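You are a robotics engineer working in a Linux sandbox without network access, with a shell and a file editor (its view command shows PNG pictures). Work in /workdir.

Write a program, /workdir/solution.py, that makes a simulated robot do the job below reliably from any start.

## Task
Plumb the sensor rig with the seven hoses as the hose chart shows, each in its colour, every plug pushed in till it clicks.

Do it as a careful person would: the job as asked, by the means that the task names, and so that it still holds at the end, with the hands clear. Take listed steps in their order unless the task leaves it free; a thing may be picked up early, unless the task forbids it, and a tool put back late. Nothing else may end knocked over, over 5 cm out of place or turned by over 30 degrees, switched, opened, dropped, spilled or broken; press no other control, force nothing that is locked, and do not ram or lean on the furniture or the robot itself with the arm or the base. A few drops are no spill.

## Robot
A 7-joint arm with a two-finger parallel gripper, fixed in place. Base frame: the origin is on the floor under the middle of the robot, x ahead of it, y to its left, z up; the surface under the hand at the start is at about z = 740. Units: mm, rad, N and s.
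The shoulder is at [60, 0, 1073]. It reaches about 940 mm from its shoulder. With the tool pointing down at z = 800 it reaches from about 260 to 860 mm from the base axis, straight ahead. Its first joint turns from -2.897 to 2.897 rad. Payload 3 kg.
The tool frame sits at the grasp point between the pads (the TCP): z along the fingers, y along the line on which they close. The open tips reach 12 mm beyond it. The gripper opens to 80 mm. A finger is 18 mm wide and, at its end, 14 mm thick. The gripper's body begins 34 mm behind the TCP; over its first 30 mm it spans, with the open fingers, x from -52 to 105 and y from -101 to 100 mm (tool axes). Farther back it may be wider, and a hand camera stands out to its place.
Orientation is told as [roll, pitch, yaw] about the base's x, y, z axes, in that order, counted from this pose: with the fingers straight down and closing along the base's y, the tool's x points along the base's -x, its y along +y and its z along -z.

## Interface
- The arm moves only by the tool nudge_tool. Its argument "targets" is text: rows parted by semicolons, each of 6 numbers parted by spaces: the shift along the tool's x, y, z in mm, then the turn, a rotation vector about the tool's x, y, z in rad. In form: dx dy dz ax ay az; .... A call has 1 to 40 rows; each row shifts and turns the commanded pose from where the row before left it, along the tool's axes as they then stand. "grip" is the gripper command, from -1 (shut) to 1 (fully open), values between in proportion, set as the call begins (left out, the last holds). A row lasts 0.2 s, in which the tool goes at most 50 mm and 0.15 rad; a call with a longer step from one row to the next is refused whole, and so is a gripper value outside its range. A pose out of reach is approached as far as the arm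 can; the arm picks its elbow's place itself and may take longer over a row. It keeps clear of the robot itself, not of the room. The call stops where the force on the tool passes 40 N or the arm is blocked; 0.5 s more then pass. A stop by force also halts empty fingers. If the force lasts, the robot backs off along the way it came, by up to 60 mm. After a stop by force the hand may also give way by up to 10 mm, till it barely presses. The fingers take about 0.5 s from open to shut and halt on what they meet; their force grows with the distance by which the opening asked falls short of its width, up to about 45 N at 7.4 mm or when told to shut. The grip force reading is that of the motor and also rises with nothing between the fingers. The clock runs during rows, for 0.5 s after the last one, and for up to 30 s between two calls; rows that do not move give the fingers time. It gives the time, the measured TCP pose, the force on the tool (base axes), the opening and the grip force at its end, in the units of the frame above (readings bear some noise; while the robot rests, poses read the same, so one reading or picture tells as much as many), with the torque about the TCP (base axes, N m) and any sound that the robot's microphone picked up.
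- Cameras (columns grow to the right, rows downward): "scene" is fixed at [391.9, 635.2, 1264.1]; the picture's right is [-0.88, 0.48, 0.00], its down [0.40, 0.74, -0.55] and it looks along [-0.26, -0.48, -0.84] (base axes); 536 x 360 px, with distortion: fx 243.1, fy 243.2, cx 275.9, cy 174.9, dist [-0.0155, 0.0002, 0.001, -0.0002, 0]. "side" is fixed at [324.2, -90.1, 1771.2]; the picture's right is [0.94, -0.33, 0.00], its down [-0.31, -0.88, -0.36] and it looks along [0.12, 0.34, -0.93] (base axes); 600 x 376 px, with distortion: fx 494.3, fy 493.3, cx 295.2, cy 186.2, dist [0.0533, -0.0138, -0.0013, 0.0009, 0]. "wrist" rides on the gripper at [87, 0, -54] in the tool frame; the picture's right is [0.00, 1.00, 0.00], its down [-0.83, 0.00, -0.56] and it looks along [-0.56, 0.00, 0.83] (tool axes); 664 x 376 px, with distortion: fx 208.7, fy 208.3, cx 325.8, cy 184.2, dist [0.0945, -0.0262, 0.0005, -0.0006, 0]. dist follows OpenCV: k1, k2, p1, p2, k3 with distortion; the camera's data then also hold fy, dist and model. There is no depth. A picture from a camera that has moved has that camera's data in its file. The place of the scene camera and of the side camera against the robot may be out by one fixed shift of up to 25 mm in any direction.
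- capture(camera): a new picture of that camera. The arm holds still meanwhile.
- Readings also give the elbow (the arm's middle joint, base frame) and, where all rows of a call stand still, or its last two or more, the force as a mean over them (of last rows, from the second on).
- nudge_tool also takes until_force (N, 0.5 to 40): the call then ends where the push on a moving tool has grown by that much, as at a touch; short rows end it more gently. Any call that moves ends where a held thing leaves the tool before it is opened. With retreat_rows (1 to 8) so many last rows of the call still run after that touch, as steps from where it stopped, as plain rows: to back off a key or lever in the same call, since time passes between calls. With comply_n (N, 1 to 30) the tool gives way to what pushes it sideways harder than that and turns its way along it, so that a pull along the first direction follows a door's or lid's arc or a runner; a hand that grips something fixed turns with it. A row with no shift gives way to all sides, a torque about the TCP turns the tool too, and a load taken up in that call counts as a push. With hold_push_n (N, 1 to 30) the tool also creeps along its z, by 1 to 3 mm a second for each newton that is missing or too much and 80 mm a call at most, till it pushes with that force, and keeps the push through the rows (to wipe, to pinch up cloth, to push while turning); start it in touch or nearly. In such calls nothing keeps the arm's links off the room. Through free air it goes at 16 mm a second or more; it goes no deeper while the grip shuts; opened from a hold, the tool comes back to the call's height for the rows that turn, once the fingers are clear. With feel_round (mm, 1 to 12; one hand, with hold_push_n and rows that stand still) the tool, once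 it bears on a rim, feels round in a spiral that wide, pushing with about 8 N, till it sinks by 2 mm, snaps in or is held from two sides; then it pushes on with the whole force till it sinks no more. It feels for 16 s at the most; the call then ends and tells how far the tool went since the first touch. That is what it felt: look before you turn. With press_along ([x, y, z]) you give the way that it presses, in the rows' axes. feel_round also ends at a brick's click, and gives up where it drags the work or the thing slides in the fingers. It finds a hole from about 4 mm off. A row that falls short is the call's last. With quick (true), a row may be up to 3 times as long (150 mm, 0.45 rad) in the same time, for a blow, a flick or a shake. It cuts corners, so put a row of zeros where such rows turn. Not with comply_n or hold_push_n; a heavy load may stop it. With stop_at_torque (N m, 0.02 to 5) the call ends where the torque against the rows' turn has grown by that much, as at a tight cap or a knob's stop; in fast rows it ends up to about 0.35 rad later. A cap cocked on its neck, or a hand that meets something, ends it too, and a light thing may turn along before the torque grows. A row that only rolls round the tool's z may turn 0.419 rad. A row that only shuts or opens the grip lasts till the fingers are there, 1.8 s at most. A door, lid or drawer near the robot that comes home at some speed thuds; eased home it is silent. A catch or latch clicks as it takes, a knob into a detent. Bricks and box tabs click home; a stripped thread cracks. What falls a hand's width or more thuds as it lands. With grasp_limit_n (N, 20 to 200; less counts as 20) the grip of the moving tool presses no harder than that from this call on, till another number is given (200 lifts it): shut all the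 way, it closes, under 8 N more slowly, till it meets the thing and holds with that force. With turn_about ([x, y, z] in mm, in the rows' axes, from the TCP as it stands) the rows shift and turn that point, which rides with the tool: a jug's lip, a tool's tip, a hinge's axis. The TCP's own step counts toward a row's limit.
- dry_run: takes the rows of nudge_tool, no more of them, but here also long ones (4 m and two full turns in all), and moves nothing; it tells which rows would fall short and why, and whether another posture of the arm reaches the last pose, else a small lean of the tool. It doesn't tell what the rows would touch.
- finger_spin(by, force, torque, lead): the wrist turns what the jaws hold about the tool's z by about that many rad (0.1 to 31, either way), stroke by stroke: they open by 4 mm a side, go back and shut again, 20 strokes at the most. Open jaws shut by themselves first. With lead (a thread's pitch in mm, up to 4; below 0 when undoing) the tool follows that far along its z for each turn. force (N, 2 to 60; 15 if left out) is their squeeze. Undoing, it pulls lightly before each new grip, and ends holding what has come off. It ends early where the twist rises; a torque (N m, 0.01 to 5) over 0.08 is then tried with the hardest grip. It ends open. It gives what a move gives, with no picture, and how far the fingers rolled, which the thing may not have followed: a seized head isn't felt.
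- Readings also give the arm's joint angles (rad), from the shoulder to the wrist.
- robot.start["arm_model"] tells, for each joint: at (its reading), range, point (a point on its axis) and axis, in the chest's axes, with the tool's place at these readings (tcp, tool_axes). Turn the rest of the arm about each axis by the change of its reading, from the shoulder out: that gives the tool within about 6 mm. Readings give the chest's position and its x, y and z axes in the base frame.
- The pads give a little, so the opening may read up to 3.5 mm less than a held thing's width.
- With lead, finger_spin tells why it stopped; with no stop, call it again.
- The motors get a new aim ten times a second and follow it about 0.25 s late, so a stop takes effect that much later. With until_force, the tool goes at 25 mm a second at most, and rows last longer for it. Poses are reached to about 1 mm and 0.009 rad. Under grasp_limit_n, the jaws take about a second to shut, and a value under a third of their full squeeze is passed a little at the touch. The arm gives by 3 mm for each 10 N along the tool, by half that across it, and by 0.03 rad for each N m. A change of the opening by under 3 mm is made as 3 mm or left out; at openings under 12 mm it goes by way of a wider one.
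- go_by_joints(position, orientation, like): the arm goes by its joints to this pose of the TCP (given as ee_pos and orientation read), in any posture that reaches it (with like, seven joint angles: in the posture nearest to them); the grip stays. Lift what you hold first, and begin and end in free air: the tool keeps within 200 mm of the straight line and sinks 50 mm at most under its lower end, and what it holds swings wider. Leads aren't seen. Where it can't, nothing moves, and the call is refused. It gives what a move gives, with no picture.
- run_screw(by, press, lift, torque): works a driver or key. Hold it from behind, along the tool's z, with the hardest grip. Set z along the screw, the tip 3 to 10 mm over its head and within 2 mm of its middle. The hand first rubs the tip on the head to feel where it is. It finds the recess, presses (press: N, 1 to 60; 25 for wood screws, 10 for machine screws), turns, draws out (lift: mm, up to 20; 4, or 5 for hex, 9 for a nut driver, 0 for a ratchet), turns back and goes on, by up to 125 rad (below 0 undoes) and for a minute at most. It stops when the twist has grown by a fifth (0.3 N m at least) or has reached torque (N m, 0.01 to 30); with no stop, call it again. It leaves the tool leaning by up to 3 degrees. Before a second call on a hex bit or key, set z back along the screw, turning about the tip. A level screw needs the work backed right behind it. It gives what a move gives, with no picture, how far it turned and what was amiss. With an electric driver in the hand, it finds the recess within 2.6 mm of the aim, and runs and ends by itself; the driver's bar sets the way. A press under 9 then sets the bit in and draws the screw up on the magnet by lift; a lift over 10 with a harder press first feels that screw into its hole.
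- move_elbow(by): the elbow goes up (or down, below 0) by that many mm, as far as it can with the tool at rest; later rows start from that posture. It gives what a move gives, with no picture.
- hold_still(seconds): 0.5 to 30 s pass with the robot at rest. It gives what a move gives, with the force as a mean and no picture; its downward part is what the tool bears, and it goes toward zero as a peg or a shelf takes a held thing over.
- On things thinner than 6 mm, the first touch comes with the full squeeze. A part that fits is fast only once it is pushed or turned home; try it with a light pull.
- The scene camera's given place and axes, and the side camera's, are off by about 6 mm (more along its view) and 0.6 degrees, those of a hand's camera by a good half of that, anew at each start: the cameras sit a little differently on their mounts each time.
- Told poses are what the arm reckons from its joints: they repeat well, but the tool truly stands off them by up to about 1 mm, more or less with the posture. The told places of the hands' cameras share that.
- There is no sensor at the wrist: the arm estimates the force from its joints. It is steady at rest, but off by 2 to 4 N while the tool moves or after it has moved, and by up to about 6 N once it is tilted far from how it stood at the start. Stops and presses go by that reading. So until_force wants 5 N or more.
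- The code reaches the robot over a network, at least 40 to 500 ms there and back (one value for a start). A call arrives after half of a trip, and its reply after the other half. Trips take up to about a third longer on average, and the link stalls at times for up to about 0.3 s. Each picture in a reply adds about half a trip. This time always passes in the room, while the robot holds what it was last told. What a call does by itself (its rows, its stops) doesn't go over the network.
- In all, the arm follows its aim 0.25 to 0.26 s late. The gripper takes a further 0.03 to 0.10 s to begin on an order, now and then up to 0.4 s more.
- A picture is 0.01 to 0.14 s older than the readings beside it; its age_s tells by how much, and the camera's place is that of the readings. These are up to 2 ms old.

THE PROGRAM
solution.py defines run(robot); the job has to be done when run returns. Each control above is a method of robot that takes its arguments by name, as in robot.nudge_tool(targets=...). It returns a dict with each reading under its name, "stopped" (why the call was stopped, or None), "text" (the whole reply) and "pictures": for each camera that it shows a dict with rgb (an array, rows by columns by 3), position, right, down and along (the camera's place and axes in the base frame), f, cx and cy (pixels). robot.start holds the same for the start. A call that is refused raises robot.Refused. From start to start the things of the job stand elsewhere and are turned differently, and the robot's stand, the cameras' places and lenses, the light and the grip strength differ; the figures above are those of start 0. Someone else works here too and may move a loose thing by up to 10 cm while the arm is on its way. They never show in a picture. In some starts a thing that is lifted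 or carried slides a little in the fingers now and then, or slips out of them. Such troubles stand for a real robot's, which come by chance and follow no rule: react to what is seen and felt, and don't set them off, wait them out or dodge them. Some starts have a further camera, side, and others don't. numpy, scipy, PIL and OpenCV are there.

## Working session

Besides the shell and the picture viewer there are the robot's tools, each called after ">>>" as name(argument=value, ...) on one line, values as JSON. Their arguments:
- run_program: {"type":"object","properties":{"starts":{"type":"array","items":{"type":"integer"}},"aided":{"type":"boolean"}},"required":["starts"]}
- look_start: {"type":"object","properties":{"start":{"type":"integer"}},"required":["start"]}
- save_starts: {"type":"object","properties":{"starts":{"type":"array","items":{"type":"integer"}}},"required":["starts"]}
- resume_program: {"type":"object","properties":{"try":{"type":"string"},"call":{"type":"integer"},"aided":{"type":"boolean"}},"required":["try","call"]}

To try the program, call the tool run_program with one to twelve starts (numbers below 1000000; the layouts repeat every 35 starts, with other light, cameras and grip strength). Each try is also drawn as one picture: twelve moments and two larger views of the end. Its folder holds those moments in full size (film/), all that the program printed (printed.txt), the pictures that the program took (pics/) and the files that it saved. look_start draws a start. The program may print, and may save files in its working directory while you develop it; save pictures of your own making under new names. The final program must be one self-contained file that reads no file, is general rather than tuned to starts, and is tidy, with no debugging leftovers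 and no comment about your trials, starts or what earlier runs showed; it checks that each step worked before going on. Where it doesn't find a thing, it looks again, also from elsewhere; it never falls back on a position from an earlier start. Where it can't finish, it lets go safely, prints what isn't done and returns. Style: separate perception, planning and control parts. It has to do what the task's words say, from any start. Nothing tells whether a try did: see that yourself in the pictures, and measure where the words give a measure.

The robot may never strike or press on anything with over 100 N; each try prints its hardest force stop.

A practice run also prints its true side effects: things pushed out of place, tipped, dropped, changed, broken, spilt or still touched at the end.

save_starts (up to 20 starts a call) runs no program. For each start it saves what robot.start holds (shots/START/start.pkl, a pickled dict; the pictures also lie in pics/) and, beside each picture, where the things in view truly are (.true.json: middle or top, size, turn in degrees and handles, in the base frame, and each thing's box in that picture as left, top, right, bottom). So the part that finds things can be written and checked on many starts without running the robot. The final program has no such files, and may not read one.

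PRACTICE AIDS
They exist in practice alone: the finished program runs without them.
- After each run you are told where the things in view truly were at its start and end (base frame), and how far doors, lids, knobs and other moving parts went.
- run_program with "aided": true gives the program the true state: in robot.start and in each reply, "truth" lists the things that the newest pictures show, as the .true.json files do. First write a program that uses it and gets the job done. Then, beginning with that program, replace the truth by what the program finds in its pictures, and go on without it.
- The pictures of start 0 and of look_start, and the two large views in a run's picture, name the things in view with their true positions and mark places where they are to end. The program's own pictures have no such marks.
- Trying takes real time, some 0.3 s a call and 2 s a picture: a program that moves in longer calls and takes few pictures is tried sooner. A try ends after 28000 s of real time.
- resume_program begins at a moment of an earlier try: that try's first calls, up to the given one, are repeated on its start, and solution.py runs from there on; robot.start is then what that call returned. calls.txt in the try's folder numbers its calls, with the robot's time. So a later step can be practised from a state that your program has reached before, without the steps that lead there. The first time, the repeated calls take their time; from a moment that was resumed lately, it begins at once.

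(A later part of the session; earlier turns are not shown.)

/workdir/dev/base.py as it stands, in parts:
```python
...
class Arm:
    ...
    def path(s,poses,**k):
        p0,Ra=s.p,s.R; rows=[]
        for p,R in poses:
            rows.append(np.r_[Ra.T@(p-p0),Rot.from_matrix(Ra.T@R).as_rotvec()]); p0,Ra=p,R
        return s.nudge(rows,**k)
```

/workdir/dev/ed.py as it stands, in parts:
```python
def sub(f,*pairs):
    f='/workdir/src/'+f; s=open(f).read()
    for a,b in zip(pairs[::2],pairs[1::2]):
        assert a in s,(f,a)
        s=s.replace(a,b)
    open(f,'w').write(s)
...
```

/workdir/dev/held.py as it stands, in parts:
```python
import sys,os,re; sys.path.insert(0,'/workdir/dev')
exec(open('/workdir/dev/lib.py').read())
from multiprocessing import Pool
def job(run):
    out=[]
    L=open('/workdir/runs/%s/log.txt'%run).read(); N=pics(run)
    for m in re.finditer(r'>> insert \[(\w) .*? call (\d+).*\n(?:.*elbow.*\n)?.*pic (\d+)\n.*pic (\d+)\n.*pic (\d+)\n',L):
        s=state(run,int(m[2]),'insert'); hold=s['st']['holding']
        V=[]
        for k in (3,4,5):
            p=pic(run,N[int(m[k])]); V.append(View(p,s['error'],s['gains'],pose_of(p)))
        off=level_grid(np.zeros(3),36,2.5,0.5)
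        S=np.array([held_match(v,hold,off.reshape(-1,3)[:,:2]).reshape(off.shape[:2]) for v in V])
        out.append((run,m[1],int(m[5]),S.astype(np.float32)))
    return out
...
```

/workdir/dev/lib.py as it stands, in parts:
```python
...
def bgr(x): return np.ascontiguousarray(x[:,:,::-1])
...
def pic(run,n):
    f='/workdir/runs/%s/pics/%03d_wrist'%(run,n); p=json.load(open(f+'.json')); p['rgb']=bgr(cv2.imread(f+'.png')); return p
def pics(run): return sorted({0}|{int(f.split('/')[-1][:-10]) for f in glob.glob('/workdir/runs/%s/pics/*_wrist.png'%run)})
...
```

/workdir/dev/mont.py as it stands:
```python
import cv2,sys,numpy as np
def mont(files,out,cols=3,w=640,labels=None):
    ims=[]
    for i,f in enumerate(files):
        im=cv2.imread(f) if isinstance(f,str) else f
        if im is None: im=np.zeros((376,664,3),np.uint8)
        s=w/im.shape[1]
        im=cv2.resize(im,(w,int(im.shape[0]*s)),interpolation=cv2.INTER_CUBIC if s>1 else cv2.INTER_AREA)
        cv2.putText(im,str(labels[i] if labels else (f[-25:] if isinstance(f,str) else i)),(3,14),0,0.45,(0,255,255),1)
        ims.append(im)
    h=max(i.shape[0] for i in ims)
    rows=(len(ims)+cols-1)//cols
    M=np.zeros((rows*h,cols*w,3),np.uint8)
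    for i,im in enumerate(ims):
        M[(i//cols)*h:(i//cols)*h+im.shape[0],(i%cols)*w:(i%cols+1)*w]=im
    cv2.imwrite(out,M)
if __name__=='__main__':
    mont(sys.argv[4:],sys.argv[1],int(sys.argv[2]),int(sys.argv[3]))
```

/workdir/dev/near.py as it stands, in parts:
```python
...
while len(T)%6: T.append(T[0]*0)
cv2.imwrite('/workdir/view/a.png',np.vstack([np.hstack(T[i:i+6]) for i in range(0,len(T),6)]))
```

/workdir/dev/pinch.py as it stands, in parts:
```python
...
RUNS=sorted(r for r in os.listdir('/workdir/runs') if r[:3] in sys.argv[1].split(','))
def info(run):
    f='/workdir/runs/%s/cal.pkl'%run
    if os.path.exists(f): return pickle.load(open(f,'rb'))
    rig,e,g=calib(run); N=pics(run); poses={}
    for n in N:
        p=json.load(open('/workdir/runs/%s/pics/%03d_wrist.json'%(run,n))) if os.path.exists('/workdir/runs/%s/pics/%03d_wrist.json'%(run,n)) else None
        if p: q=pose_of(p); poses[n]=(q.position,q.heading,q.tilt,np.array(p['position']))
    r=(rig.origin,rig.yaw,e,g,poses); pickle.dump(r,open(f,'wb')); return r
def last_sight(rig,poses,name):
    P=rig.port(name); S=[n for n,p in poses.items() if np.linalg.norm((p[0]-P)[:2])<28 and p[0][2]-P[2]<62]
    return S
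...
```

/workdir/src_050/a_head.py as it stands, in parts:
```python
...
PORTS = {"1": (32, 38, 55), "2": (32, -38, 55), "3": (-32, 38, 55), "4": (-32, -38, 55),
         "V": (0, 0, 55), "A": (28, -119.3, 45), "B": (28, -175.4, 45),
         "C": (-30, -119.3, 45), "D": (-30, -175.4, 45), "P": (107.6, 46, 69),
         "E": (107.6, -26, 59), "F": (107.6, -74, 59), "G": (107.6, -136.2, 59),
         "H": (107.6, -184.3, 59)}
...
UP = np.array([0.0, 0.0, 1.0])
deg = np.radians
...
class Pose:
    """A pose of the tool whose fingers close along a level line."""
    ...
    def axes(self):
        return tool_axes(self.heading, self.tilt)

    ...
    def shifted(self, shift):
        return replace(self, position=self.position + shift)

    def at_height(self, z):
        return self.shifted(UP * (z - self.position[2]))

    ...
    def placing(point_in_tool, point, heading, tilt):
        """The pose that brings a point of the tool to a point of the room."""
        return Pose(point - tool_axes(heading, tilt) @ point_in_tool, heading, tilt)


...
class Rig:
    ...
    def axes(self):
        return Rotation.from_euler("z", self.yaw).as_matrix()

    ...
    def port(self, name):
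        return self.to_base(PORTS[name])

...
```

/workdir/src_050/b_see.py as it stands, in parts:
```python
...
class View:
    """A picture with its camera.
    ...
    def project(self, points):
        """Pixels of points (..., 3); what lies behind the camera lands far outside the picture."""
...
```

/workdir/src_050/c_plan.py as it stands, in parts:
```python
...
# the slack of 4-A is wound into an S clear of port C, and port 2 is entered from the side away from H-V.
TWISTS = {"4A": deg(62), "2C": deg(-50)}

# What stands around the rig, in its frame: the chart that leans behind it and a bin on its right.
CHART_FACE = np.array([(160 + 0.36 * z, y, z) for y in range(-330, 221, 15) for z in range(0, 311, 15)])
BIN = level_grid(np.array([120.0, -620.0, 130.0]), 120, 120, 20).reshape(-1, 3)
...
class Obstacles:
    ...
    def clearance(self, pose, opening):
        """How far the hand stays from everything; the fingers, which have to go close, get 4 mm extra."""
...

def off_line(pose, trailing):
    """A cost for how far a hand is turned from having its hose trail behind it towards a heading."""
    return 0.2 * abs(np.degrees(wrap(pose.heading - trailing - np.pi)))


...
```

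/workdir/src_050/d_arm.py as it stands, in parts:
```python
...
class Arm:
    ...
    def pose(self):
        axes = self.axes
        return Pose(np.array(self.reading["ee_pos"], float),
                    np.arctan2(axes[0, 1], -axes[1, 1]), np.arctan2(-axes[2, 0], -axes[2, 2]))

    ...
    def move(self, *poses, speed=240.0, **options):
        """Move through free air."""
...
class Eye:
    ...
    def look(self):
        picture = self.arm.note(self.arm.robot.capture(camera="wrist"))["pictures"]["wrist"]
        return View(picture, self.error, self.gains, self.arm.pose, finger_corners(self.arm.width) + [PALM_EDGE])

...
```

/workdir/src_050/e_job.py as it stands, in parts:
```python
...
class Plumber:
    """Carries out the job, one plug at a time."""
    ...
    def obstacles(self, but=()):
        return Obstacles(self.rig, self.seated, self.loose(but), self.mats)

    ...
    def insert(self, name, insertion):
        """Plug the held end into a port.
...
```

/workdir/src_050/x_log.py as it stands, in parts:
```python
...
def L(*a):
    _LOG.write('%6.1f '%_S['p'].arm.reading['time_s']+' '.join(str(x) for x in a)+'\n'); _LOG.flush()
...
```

View /workdir/view/pA.png

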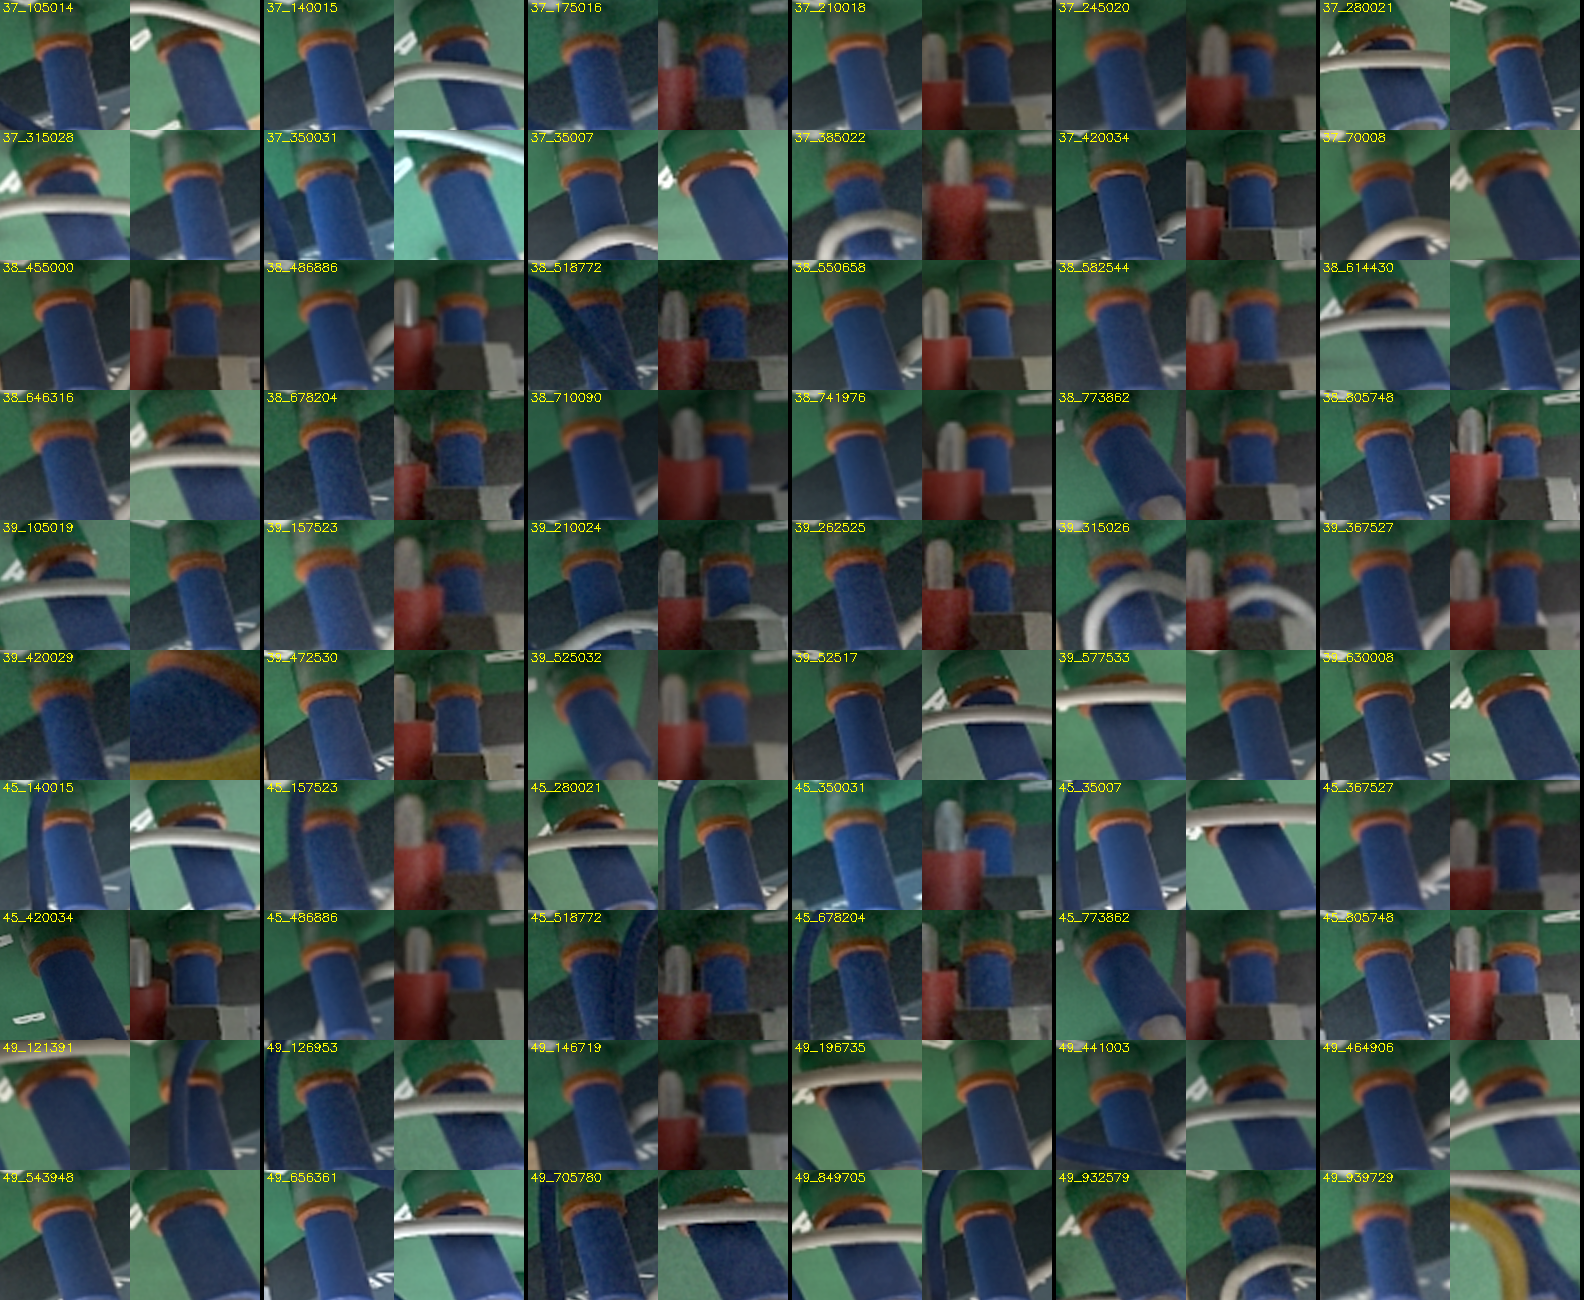

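```bash
cd /workdir && cat > dev/heads.py <<'EOF'
import sys,os; sys.path.insert(0,'/workdir/dev')
exec(open('/workdir/dev/pinch.py').read().split("if __name__")[0])
bad={'037_start35007','037_start385022','037_start70008','039_start210024','039_start315026','049_start932579','050_start122067','050_start247013','050_start648366'}
rows=[]
for run in RUNS:
    o,yaw,e,g,poses=info(run); rig=Rig(o,yaw); r={}
    for name in 'HVA4':
        S=last_sight(rig,poses,name); n=max(S); r[name]=(n,np.degrees(poses[n][1]-yaw)%360,np.degrees(poses[n][2]))
    rows.append((r['A'][1],'%s%s/%d %s%s H%3.0f V%3.0f A%3.0f/%2.0f 4:%3.0f'%('*' if run in bad else ' ',run[1:3],int(run[9:])%35,'H' if r['H'][0]<r['V'][0] else 'V','A' if r['A'][0]<r['4'][0] else '4',r['H'][1],r['V'][1],r['A'][1],r['A'][2],r['4'][1])))
rows.sort()
for i in range(0,len(rows),3): print(' | '.join('%-40s'%x[1] for x in rows[i:i+3]))
EOF
python3 dev/heads.py 037,038,039,045,049,050
```

```text
*50/22 HA H139 V119 A 78/20 4:189        |  38/12 HA H 60 V120 A 80/20 4:130        |  45/12 HA H 60 V120 A 80/20 4:190       
*39/26 HA H132 V121 A 81/20 4:131        | *50/26 HA H131 V121 A 82/20 4:191        |  49/34 HA H132 V122 A 82/20 4:192       
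 37/34 HA H122 V122 A 82/21 4:122        |  45/34 HA H132 V122 A 82/20 4:192        |  45/1 HA H133 V123 A 83/20 4:192        
 49/1 HA H133 V123 A 83/21 4:193         |  49/13 HA H 63 V123 A 84/21 4:183        |  45/13 HA H 64 V124 A 84/20 4:184       
 38/13 HA H 63 V124 A 84/20 4:124        |  39/23 HA H134 V124 A124/20 4:124        | *39/24 HA H164 V123 A124/21 4:124       
 39/32 HA H 64 V124 A124/20 4:124        |  50/24 HA H164 V124 A124/20 4:184        |  38/6 HA H134 V124 A124/20 4:124        
 45/2 HA H124 V124 A124/20 4:185         |  38/4 HA H135 V125 A125/20 4:125         |  38/2 HA H124 V124 A125/20 4:124        
 38/0 HA H135 V125 A125/21 4:125         |  49/0 HA H135 V124 A125/21 4:185         | *49/4 HA H135 V125 A125/20 4:185        
 39/17 HA H136 V125 A125/20 4:125        |  50/25 HA H135 V115 A125/20 4:186        |  39/25 HA H136 V116 A126/20 4:126       
 37/14 HA H136 V136 A126/20 4:136        |  50/17 HA H135 V126 A126/21 4:186        |  37/31 HA H136 V136 A126/20 4:136       
 39/27 HA H137 V116 A126/20 4:126        |  45/27 HA H136 V116 A126/20 4:186        |  49/14 HA H136 V136 A126/20 4:186       
 50/29 HA H117 V117 A127/20 4:187        |  45/31 HA H136 V136 A127/20 4:186        |  39/29 HA H 77 V117 A127/20 4:127       
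 38/10 HA H138 V118 A128/20 4:128        |  38/11 HA H 68 V118 A128/21 4:128        |  49/10 HA H138 V118 A128/20 4:188       
 37/21 HA H138 V129 A128/20 4:129        | *37/22 HA H138 V118 A129/20 4:128        |  45/21 HA H139 V129 A129/20 4:188       
 37/20 HA H139 V118 A129/20 4:128        |  50/20 HA H139 V118 A129/20 4:188        |  49/11 HA H 68 V118 A129/21 4:188       
 45/7 HA H139 V119 A129/20 4:189         |  49/5 HA H139 V129 A129/20 4:189         |  50/19 HA H139 V119 A129/20 4:189       
*37/7 HA H169 V119 A129/20 4:128         |  39/19 HA H139 V119 A129/20 4:129        |  50/28 HA H140 V120 A130/20 4:190       
 38/5 HA H140 V130 A130/20 4:129         |  37/28 HA H160 V120 A130/20 4:130        |  37/16 HA H161 V120 A130/20 4:130       
*50/18 HA H130 V121 A130/21 4:190        |  50/16 HA H141 V120 A131/20 4:190        |  38/9 HA H 71 V121 A131/20 4:131        
 45/9 HA H 71 V120 A131/20 4:191         |  37/18 HA H141 V121 A131/20 4:131        |  49/8 HA H132 V121 A132/20 4:192        
 39/33 HA H132 V122 A132/20 4:122        | *37/8 HA H162 V121 A132/20 4:122         |  50/30 HA H132 V122 A132/20 4:192       
 37/15 HA H162 V122 A132/20 4:122        |  39/8 HA H 72 V122 A132/20 4:122         |  45/15 HA H122 V122 A132/20 4:192       
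 39/30 HA H132 V122 A132/20 4:122        |  38/1 HA H133 V123 A133/20 4:123         |  49/6 HA H133 V123 A133/20 4:183        
 38/3 HA H133 V123 A133/20 4:123         |  45/23 HA H133 V123 A134/21 4:193        |  49/3 HA H134 V124 A134/20 4:194        
```

```bash
cd /workdir && diff src_038/e_job.py src_042/e_job.py | head -70; diff src_038/c_plan.py src_042/c_plan.py | head -40; cat > dev/archv.py <<'EOF'
import sys,os; sys.path.insert(0,'/workdir/dev')
SEL=sys.argv[1:]; sys.argv=[0,'000']
exec(open('/workdir/dev/pinch.py').read().split("if __name__")[0])
cols=[]
for run in SEL:
    o,yaw,e,g,poses=info(run); rig=Rig(o,yaw); S=last_sight(rig,poses,'A'); N=sorted(poses); i=N.index(max(S)); col=[]
    for n in N[i-2:i+1]:
        v=View(pic(run,n),e,g); im=bgr(v.rgb); A=rig.port('A'); nn=rig.axes@np.array([.864,.504,0])
        for z in (0,20,40,60):
            for k,c in ((0,(255,0,255)),(-20,(0,255,255)),(20,(255,255,0))):
                q=v.project((A+UP*z+k*nn)[None])[0].astype(int); cv2.circle(im,(int(q[0]),int(q[1])),2,c,-1)
        im=cv2.resize(im[0:300,162:492],(220,200),interpolation=cv2.INTER_AREA); cv2.putText(im,run[9:],(2,11),0,0.4,(0,255,255),1); col.append(im)
    cols.append(np.vstack(col))
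cv2.imwrite('/workdir/view/a.png',np.hstack(cols))
EOF
python3 dev/archv.py 050_start648366 050_start122067 050_start247013 049_start932579 039_start315026 037_start35007 050_start914041
```

```text
12a13,14
> STANDING_OUT = ("blue", "yellow", "red")   # the hoses that can be told from the rig in the hand's shade
> GOES = 4                # at a port in one hold
352,353c354,355
<     def sight(self, name, facing):
<         """Come down over a port, looking at it and at the held plug; gives the port's place."""
---
>     def sight(self, name, facing, detour):
>         """Come down over a port, straight or by a detour, looking at it and at the plug; gives the port's place."""
355,356c357,361
<         for height in (45, 19):
<             arm.move(Pose.placing(self.holding.ball, port + UP * height, *facing), speed=80)
---
>         high, low = (Pose.placing(self.holding.ball, port + UP * height, *facing) for height in (HIGH_SIGHT, LOW_SIGHT))
>         if detour:
>             self.tow(over_the_hoses(detour, self.holding, self.anchor))
>         for pose in (detour or high, low):
>             arm.move(pose, speed=80)
412a418,425
>     def check_gap(self, port):
>         """A hose that the plug has drawn down with it would be pinched under the barrel."""
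>         colours = [colour for colour, ports in CHART if colour in STANDING_OUT and self.seated.issuperset(ports)]
>         if colours:
>             view = self.eye.look()
>             if max(hose_in_gap(view, colour, port) for colour in colours) > 5:
>                 raise Trouble("a hose lies under the plug")
> 
486c499
<     def seat(self, name, facing):
---
>     def seat(self, name, facing, detour, wary):
489c502
<             port = self.sight(name, facing)
---
>             port = self.sight(name, facing, detour)
491a505,506
>             if wary:
>                 self.check_gap(port)
500c515,516
<         Rising for a second go sheds any hose that was in the way; a third go comes from another side.
---
>         Rising for a further go sheds any hose that was in the way, and a detour keeps it off the plug;
>         the last go comes from another side.
503c519,520
<         for goes_left in (2, 1, 0):
---
>         for go in range(GOES):
>             last = go == GOES - 1
506,507c523,524
<             if self.track_rig([self.eye.look()], 6) or not goes_left:
<                 insertion = self.replan_insertion(name, insertion, other_side=not goes_left)
---
>             if self.track_rig([self.eye.look()], 6) or last:
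>                 insertion = self.replan_insertion(name, insertion, other_side=last)
508a526,527
>             facing = insertion.home.heading, insertion.home.tilt
>             ways = [None] + detours(self.rig.port(name), self.holding, facing, self.obstacles(), self.anchor)
510c529
<                 self.seat(name, (insertion.home.heading, insertion.home.tilt))
---
>                 self.seat(name, facing, ways[go % len(ways)], wary=not last)
513c532
<                 if not goes_left or not self.holding.sound or arm.width < 9:
---
>                 if last or not self.holding.sound or arm.width < 9:
16a17,18
> HIGH_SIGHT, LOW_SIGHT = 45.0, 19.0   # of a plug's tip over a port while both are looked at
> DETOURS = ((35, 25), (5, 50), (45, 0), (35, -25), (5, -50), (-30, 0))   # ahead and left of a port
209a212,224
> 
> 
> def detours(port, hold, facing, obstacles, anchor):
>     """Low poses beside a port from which a plug can be brought in under a hose that hangs over it."""
>     over, poses = Pose.placing(hold.ball, port + UP * LOW_SIGHT, *facing), []
>     for ahead, left in DETOURS:
>         aside = ahead * level(facing[0]) + left * level(facing[0] + np.pi / 2)
>         pose = over.shifted(aside)
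>         if (min(obstacles.clearance(over.shifted(part * aside), 12.0) for part in (0.35, 0.7, 1.0)) > 4
>                 and stretch(pose.position, pose.axes) < FULL_STRETCH - 8
>                 and (anchor is None or np.linalg.norm(port + aside - anchor) < HOSE_REACH - 30)):
>             poses.append(pose)
>     return poses
```

View /workdir/view/a.png

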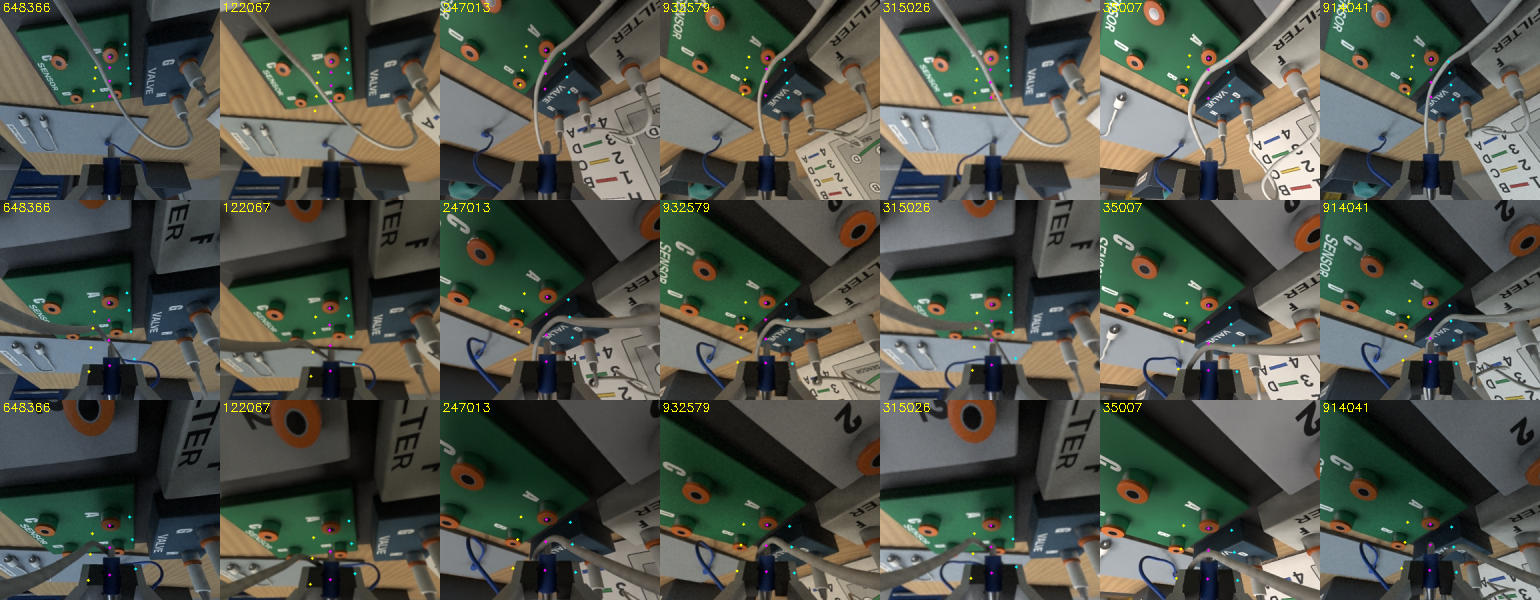

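```bash
cd /workdir && python3 dev/pinch.py 049,050 3 && python3 dev/pinch.py 050 D && python3 -c "
import cv2,numpy as np
im=np.vstack([cv2.imread('view/p%s.png'%n) for n in '3D']); cv2.imwrite('view/a.png',cv2.resize(im,None,fx=0.8,fy=0.8,interpolation=cv2.INTER_AREA))"; python3 - <<'EOF'
import sys
sys.path.insert(0,'dev')
from ed import *
sub('c_plan.py','''TWISTS = {"4A": deg(62), "2C": deg(-50)}
''','''TWISTS = {"4A": deg(62), "2C": deg(-50)}
# H-V arches right over port A; its plug comes down so far beside it, in the rig's frame, and brushes the arch aside.
SIDE_STEPS = {"A": np.array([-35.0, -20.0, 0.0])}
''')
sub('c_plan.py','''def off_line(pose, trailing):
''','''def side_step(rig, name, pose, obstacles):
    """The shift from a pose low over a port to where the hand comes down."""
    step = rig.axes @ SIDE_STEPS.get(name, np.zeros(3))
    return step if obstacles.clearance(pose.shifted(step), 12.0) > 4 else np.zeros(3)


def off_line(pose, trailing):
''')
sub('e_job.py','''        for height in (45, 19):
            arm.move(Pose.placing(self.holding.ball, port + UP * height, *facing), speed=80)
''','''        low = Pose.placing(self.holding.ball, port + UP * 19, *facing)
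        beside = low.shifted(side_step(self.rig, name, low, self.obstacles()))
        for way in ((beside.at_height(arm.pose.position[2]), beside.shifted(UP * 26)), (beside, low)):
            arm.move(*way, speed=80)
''')
EOF
diff -r src src_050 | grep -v "^Only"; cat > src/x_stopA.py <<'EOF'

_fhole=Plumber.find_hole
def _fh2(s,port,facing):
    _fhole(s,port,facing); name=min(PORTS,key=lambda n:np.linalg.norm(s.rig.port(n)-port))
    if name in 'A2': s.eye.look(); L('   gap',name,'pic',_S['k'])
Plumber.find_hole=_fh2
_ins2=Plumber.insert
def _ins3(s,name,insertion):
    _ins2(s,name,insertion)
    if name=='A':
        s.eye.look(); L('   after A pic',_S['k']); raise _Cap
Plumber.insert=_ins3
EOF
sh dev/mk.sh src/x_log.py src/x_stopA.py
```

```text
diff -r src/c_plan.py src_050/c_plan.py
20,21d19
< # H-V arches right over port A; its plug comes down so far beside it, in the rig's frame, and brushes the arch aside.
< SIDE_STEPS = {"A": np.array([-35.0, -20.0, 0.0])}
215,220d212
< 
< 
< def side_step(rig, name, pose, obstacles):
<     """The shift from a pose low over a port to where the hand comes down."""
<     step = rig.axes @ SIDE_STEPS.get(name, np.zeros(3))
<     return step if obstacles.clearance(pose.shifted(step), 12.0) > 4 else np.zeros(3)
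diff -r src/e_job.py src_050/e_job.py
356,359c356,357
<         low = Pose.placing(self.holding.ball, port + UP * 19, *facing)
<         beside = low.shifted(side_step(self.rig, name, low, self.obstacles()))
<         for way in ((beside.at_height(arm.pose.position[2]), beside.shifted(UP * 26)), (beside, low)):
<             arm.move(*way, speed=80)
---
>         for height in (45, 19):
>             arm.move(Pose.placing(self.holding.ball, port + UP * height, *facing), speed=80)
1931 solution.py
```

View /workdir/view/a.png

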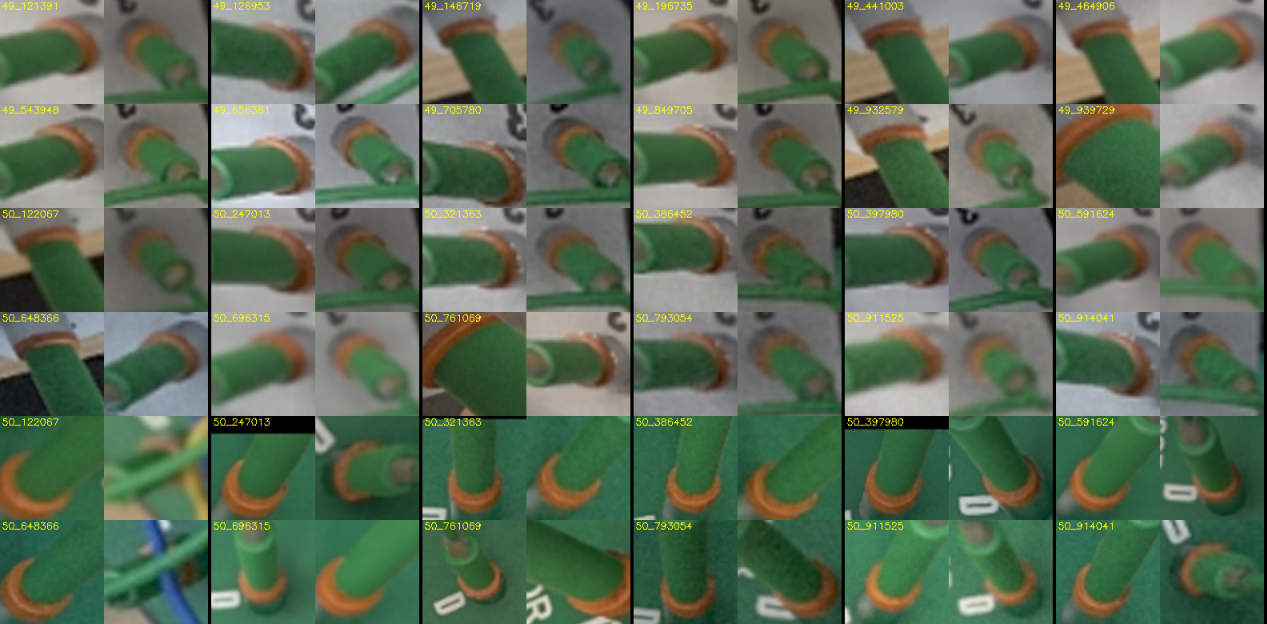

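>>> run_program(starts=[648366,122067,247013,932579,35007,146719], aided=true)

```text
start 648366: the program ran to its end; ended at 605 s after 326 calls; force stops 0; side effects: none; picture: runs/051_start648366/film.png
truly, at the start (base frame, mm): red hose middle [233.0, 501.0, 751.0]; red hose plug middle [274.0, 417.0, 754.0], turned 38.0 degrees; red hose plug middle [304.0, 440.0, 754.0], turned -142.0 degrees; white hose middle [795.0, 94.0, 751.0]; white hose plug middle [719.0, 149.0, 754.0], turned -137.0 degrees; white hose plug middle [747.0, 175.0, 754.0], turned 42.0 degrees; white hose middle [728.0, 33.0, 751.0]; white hose plug middle [652.0, 89.0, 754.0], turned -137.0 degrees; white hose plug middle [680.0, 114.0, 754.0], turned 42.0 degrees; white hose middle [662.0, -27.0, 751.0]; white hose plug middle [586.0, 28.0, 754.0], turned -137.0 degrees; white hose plug middle [614.0, 54.0, 754.0], turned 42.0 degrees; yellow hose middle [176.0, 456.0, 751.0]; yellow hose plug middle [218.0, 372.0, 754.0], turned -140.0 degrees; yellow hose plug middle [248.0, 396.0, 754.0], turned -141.0 degrees; green hose middle [346.0, 589.0, 751.0]
truly, at the end (base frame, mm): red hose middle [233.0, 501.0, 751.0]; red hose plug middle [274.0, 417.0, 754.0], turned 38.0 degrees; red hose plug middle [304.0, 440.0, 754.0], turned -142.0 degrees; white hose middle [639.0, 366.0, 842.0]; white hose plug middle [634.0, 321.0, 810.0], turned -169.0 degrees; white hose plug middle [581.0, 354.0, 810.0], turned 142.0 degrees; white hose middle [580.0, 280.0, 824.0]; white hose plug middle [675.0, 296.0, 811.0], turned -166.0 degrees; white hose plug middle [463.0, 300.0, 805.0], turned 102.0 degrees; white hose middle [662.0, -27.0, 751.0]; white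 hose plug middle [586.0, 28.0, 754.0], turned -137.0 degrees; white hose plug middle [614.0, 54.0, 754.0], turned 42.0 degrees; yellow hose middle [176.0, 456.0, 751.0]; yellow hose plug middle [218.0, 372.0, 754.0], turned -140.0 degrees; yellow hose plug middle [248.0, 396.0, 754.0], turned -141.0 degrees; green hose middle [346.0, 589.0, 751.0]
pic',_S['k']); raise _Cap
                                               ^^^^^^^^^^
<run_path>._Cap

seated AFGHV

start 122067: the program ran to its end; ended at 535 s after 319 calls; force stops 0; side effects: none; picture: runs/051_start122067/film.png
truly, at the start (base frame, mm): red hose middle [274.0, 555.0, 751.0]; red hose plug middle [311.0, 469.0, 754.0], turned 34.0 degrees; red hose plug middle [343.0, 491.0, 754.0], turned -145.0 degrees; white hose middle [846.0, 116.0, 751.0]; white hose plug middle [769.0, 169.0, 754.0], turned -135.0 degrees; white hose plug middle [796.0, 195.0, 754.0], turned 44.0 degrees; white hose middle [782.0, 53.0, 751.0]; white hose plug middle [704.0, 106.0, 754.0], turned -135.0 degrees; white hose plug middle [731.0, 133.0, 754.0], turned 44.0 degrees; white hose middle [717.0, -9.0, 751.0]; white hose plug middle [639.0, 44.0, 754.0], turned -135.0 degrees; white hose plug middle [666.0, 70.0, 754.0], turned 44.0 degrees; yellow hose middle [215.0, 514.0, 751.0]; yellow hose plug middle [252.0, 428.0, 754.0], turned -143.0 degrees; yellow hose plug middle [283.0, 449.0, 754.0], turned -144.0 degrees; green hose middle [393.0, 637.0, 751.0]
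truly, at the end (base frame, mm): red hose middle [274.0, 555.0, 751.0]; red hose plug middle [311.0, 469.0, 755.0], turned 34.0 degrees; red hose plug middle [340.0, 489.0, 754.0], turned -147.0 degrees; white hose middle [677.0, 406.0, 852.0]; white hose plug middle [672.0, 369.0, 810.0], turned -166.0 degrees; white hose plug middle [617.0, 398.0, 810.0], turned 130.0 degrees; white hose middle [620.0, 324.0, 824.0]; white hose plug middle [714.0, 346.0, 809.0], turned -168.0 degrees; white hose plug middle [502.0, 339.0, 805.0], turned 100.0 degrees; white hose middle [717.0, -9.0, 751.0]; white hose plug middle [639.0, 44.0, 755.0], turned -124.0 degrees; white hose plug middle [666.0, 70.0, 755.0], turned 43.0 degrees; yellow hose middle [215.0, 514.0, 751.0]; yellow hose plug middle [252.0, 428.0, 754.0], turned -144.0 degrees; yellow hose plug middle [283.0, 449.0, 754.0], turned -144.0 degrees; green hose middle [393.0, 637.0, 751.0]
pic',_S['k']); raise _Cap
                                               ^^^^^^^^^^
<run_path>._Cap

seated AFGHV

start 247013: the program ran to its end; ended at 523 s after 319 calls; force stops 0; side effects: none; picture: runs/051_start247013/film.png
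truly, at the start (base frame, mm): red hose middle [216.0, 448.0, 751.0]; red hose plug middle [262.0, 366.0, 754.0], turned 41.0 degrees; red hose plug middle [291.0, 391.0, 754.0], turned -138.0 degrees; white hose middle [794.0, 70.0, 751.0]; white hose plug middle [715.0, 122.0, 754.0], turned -135.0 degrees; white hose plug middle [742.0, 149.0, 754.0], turned 44.0 degrees; white hose middle [729.0, 7.0, 751.0]; white hose plug middle [651.0, 59.0, 754.0], turned -135.0 degrees; white hose plug middle [678.0, 86.0, 754.0], turned 44.0 degrees; white hose middle [665.0, -56.0, 751.0]; white hose plug middle [587.0, -4.0, 754.0], turned -135.0 degrees; white hose plug middle [614.0, 23.0, 754.0], turned 44.0 degrees; yellow hose middle [162.0, 400.0, 751.0]; yellow hose plug middle [208.0, 319.0, 754.0], turned -137.0 degrees; yellow hose plug middle [237.0, 344.0, 754.0], turned -137.0 degrees; green hose middle [324.0, 543.0, 751.0]
truly, at the end (base frame, mm): red hose middle [216.0, 448.0, 751.0]; red hose plug middle [262.0, 366.0, 754.0], turned 41.0 degrees; red hose plug middle [291.0, 391.0, 754.0], turned -138.0 degrees; white hose middle [651.0, 328.0, 835.0]; white hose plug middle [637.0, 290.0, 810.0], turned 178.0 degrees; white hose plug middle [590.0, 330.0, 810.0], turned 134.0 degrees; white hose middle [574.0, 266.0, 831.0]; white hose plug middle [673.0, 259.0, 811.0], turned 170.0 degrees; white hose plug middle [464.0, 297.0, 806.0], turned 112.0 degrees; white hose middle [665.0, -56.0, 751.0]; white hose plug middle [587.0, -4.0, 754.0], turned -135.0 degrees; white hose plug middle [614.0, 23.0, 754.0], turned 45.0 degrees; yellow hose middle [162.0, 400.0, 751.0]; yellow hose plug middle [208.0, 319.0, 754.0], turned -137.0 degrees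; yellow hose plug middle [237.0, 344.0, 754.0], turned -137.0 degrees; green hose middle [324.0, 543.0, 751.0]
pic',_S['k']); raise _Cap
                                               ^^^^^^^^^^
<run_path>._Cap

seated AFGHV

start 932579: the program ran to its end; ended at 621 s after 320 calls; force stops 0; side effects: none; picture: runs/051_start932579/film.png
truly, at the start (base frame, mm): red hose middle [293.0, 384.0, 751.0]; red hose plug middle [338.0, 302.0, 754.0], turned 40.0 degrees; red hose plug middle [367.0, 326.0, 754.0], turned -139.0 degrees; white hose middle [845.0, -36.0, 751.0]; white hose plug middle [769.0, 21.0, 754.0], turned -138.0 degrees; white hose plug middle [798.0, 46.0, 754.0], turned 41.0 degrees; white hose middle [777.0, -95.0, 751.0]; white hose plug middle [702.0, -39.0, 754.0], turned -138.0 degrees; white hose plug middle [730.0, -14.0, 754.0], turned 41.0 degrees; white hose middle [710.0, -155.0, 751.0]; white hose plug middle [634.0, -99.0, 754.0], turned -138.0 degrees; white hose plug middle [663.0, -73.0, 754.0], turned 41.0 degrees; yellow hose middle [238.0, 336.0, 751.0]; yellow hose plug middle [284.0, 255.0, 754.0], turned -138.0 degrees; yellow hose plug middle [313.0, 279.0, 754.0], turned -138.0 degrees; green hose middle [402.0, 477.0, 751.0]
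truly, at the end (base frame, mm): red hose middle [293.0, 384.0, 751.0]; red hose plug middle [338.0, 302.0, 754.0], turned 40.0 degrees; red hose plug middle [367.0, 326.0, 754.0], turned -139.0 degrees; white hose middle [672.0, 224.0, 825.0]; white hose plug middle [661.0, 189.0, 810.0], turned -167.0 degrees; white hose plug middle [610.0, 224.0, 810.0], turned 133.0 degrees; white hose middle [600.0, 153.0, 830.0]; white hose plug middle [700.0, 161.0, 811.0], turned -178.0 degrees; white hose plug middle [489.0, 178.0, 806.0], turned 105.0 degrees; white hose middle [710.0, -155.0, 751.0]; white hose plug middle [634.0, -98.0, 755.0], turned -139.0 degrees; white hose plug middle [663.0, -73.0, 755.0], turned 41.0 degrees; yellow hose middle [238.0, 336.0, 751.0]; yellow hose plug middle [284.0, 255.0, 754.0], turned -138.0 degrees; yellow hose plug middle [313.0, 279.0, 754.0], turned -138.0 degrees; green hose middle [402.0, 477.0, 751.0]
pic',_S['k']); raise _Cap
                                               ^^^^^^^^^^
<run_path>._Cap

seated AFGHV

start 35007: the program ran to its end; ended at 570 s after 303 calls; force stops 0; side effects: none; picture: runs/051_start35007/film.png
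truly, at the start (base frame, mm): red hose middle [260.0, 433.0, 751.0]; red hose plug middle [296.0, 346.0, 754.0], turned 34.0 degrees; red hose plug middle [327.0, 368.0, 754.0], turned -146.0 degrees; white hose middle [807.0, 20.0, 751.0]; white hose plug middle [731.0, 76.0, 754.0], turned -138.0 degrees; white hose plug middle [760.0, 101.0, 754.0], turned 41.0 degrees; white hose middle [739.0, -40.0, 751.0]; white hose plug middle [664.0, 16.0, 754.0], turned -138.0 degrees; white hose plug middle [693.0, 42.0, 754.0], turned 41.0 degrees; white hose middle [672.0, -99.0, 751.0]; white hose plug middle [597.0, -43.0, 754.0], turned -138.0 degrees; white hose plug middle [625.0, -18.0, 754.0], turned 41.0 degrees; yellow hose middle [200.0, 392.0, 751.0]; yellow hose plug middle [236.0, 306.0, 754.0], turned -144.0 degrees; yellow hose plug middle [267.0, 327.0, 754.0], turned -144.0 degrees; green hose middle [379.0, 513.0, 751.0]
truly, at the end (base frame, mm): red hose middle [260.0, 433.0, 751.0]; red hose plug middle [296.0, 346.0, 754.0], turned 34.0 degrees; red hose plug middle [327.0, 368.0, 754.0], turned -146.0 degrees; white hose middle [652.0, 221.0, 834.0]; white hose plug middle [627.0, 188.0, 809.0], turned -170.0 degrees; white hose plug middle [586.0, 234.0, 810.0], turned 123.0 degrees; white hose middle [560.0, 164.0, 848.0]; white hose plug middle [658.0, 152.0, 810.0], turned -172.0 degrees; white hose plug middle [457.0, 219.0, 805.0], turned 103.0 degrees; white hose middle [672.0, -99.0, 751.0]; white hose plug middle [597.0, -43.0, 755.0], turned 43.0 degrees; white hose plug middle [625.0, -18.0, 755.0], turned 57.0 degrees; yellow hose middle [200.0, 392.0, 751.0]; yellow hose plug middle [236.0, 306.0, 754.0], turned -144.0 degrees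; yellow hose plug middle [267.0, 327.0, 754.0], turned -144.0 degrees; green hose middle [379.0, 514.0, 751.0]
pic',_S['k']); raise _Cap
                                               ^^^^^^^^^^
<run_path>._Cap

seated AFGHV

start 146719: the program ran to its end; ended at 615 s after 325 calls; force stops 0; side effects: none; picture: runs/051_start146719/film.png
truly, at the start (base frame, mm): red hose middle [282.0, 414.0, 751.0]; red hose plug middle [327.0, 331.0, 754.0], turned 40.0 degrees; red hose plug middle [356.0, 355.0, 754.0], turned -140.0 degrees; white hose middle [847.0, -1.0, 751.0]; white hose plug middle [771.0, 53.0, 754.0], turned -136.0 degrees; white hose plug middle [798.0, 79.0, 754.0], turned 43.0 degrees; white hose middle [781.0, -63.0, 751.0]; white hose plug middle [705.0, -8.0, 754.0], turned -136.0 degrees; white hose plug middle [733.0, 18.0, 754.0], turned 43.0 degrees; white hose middle [715.0, -124.0, 751.0]; white hose plug middle [639.0, -70.0, 754.0], turned -136.0 degrees; white hose plug middle [667.0, -44.0, 754.0], turned 43.0 degrees; yellow hose middle [227.0, 367.0, 751.0]; yellow hose plug middle [271.0, 285.0, 754.0], turned -138.0 degrees; yellow hose plug middle [301.0, 309.0, 754.0], turned -139.0 degrees; green hose middle [393.0, 506.0, 751.0]
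truly, at the end (base frame, mm): red hose middle [282.0, 414.0, 751.0]; red hose plug middle [327.0, 331.0, 755.0], turned 39.0 degrees; red hose plug middle [355.0, 354.0, 754.0], turned -141.0 degrees; white hose middle [693.0, 262.0, 827.0]; white hose plug middle [687.0, 222.0, 809.0], turned -161.0 degrees; white hose plug middle [635.0, 254.0, 809.0], turned 144.0 degrees; white hose middle [628.0, 191.0, 833.0]; white hose plug middle [728.0, 196.0, 810.0], turned 177.0 degrees; white hose plug middle [516.0, 202.0, 806.0], turned 122.0 degrees; white hose middle [715.0, -124.0, 751.0]; white hose plug middle [639.0, -70.0, 755.0], turned -177.0 degrees; white hose plug middle [667.0, -44.0, 755.0], turned 44.0 degrees; yellow hose middle [227.0, 367.0, 751.0]; yellow hose plug middle [271.0, 285.0, 754.0], turned -139.0 degrees; yellow hose plug middle [301.0, 309.0, 754.0], turned -139.0 degrees; green hose middle [393.0, 506.0, 751.0]
pic',_S['k']); raise _Cap
                                               ^^^^^^^^^^
<run_path>._Cap

seated AFGHV
```

```bash
cd /workdir && cat > dev/archv2.py <<'EOF'
import sys,os,re; sys.path.insert(0,'/workdir/dev')
exec(open('/workdir/dev/lib.py').read())
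cols=[]
for run in sorted(r for r in os.listdir('/workdir/runs') if r[:3]==sys.argv[1]):
    L=open('/workdir/runs/%s/log.txt'%run).read(); N=pics(run); k=int(re.findall(r'gap A pic (\d+)',L)[-1]); col=[]
    for n in N[k-2:k+2]:
        im=bgr(pic(run,n)['rgb']); im=(255*(im/255.)**0.8).astype(np.uint8)
        im=cv2.resize(im[40:320,162:492],(230,195),interpolation=cv2.INTER_AREA); cv2.putText(im,run[9:],(2,11),0,0.4,(0,255,255),1); col.append(im)
    cols.append(np.vstack(col))
cv2.imwrite('/workdir/view/a.png',np.hstack(cols))
EOF
python3 dev/archv2.py 051; for r in runs/051_*; do grep -A12 ">> insert \[A" $r/log.txt | grep "sight\|find_hole\|TROUBLE\|#" | cut -c1-110; done
```

```text
 479.4 sight slide -0.6 y -0.1 score 0.65 port 0.93 [-0.1 -1.   0. ] pic 52
 492.2 seat TROUBLE there is no room beside the port Pose([  23 -150   93] h78 t20)
 501.0 sight slide 0.2 y -0.0 score 0.68 port 0.54 [-0.2 -1.1  0. ] pic 55
 555.2 sight slide -1.0 y -0.6 score 0.66 port 0.40 [-0.5 -0.1  0. ] pic 50
 581.6    find_hole None 0.5 1.9  ball [-0.4  0.1  0.2] F [0.9 0.3 2.4] 
 489.3 sight slide -2.0 y 0.6 score 0.65 port 0.90 [-0.7 -0.7  0. ] pic 50
 505.5    find_hole None -0.4 2.6  ball [-1.4 -0.7  0.4] F [-2.5 -0.2  0.2] 
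 533.9 sight slide -1.5 y 0.9 score 0.69 port 0.91 [-0.2 -0.4  0. ] pic 50
 552.1    find_hole None 0.3 1.3  ball [-0.4 -0.2  0.9] F [-0.3  2.9  0. ] 
 517.5 sight slide -1.3 y 1.0 score 0.61 port 0.90 [-0.3 -1.   0. ] pic 50
 530.6 seat TROUBLE there is no room beside the port Pose([  22 -151   97] h81 t20)
 539.9 sight slide -0.1 y -0.2 score 0.62 port 0.66 [ 0.6 -0.9  0. ] pic 53
 563.8 sight slide -2.2 y -0.5 score 0.62 port 0.90 [-0.4 -0.6  0. ] pic 51
 583.9    find_hole None 0.1 1.9  ball [-0.1 -0.5  0.6] F [0.8 0.3 1.9] 
```

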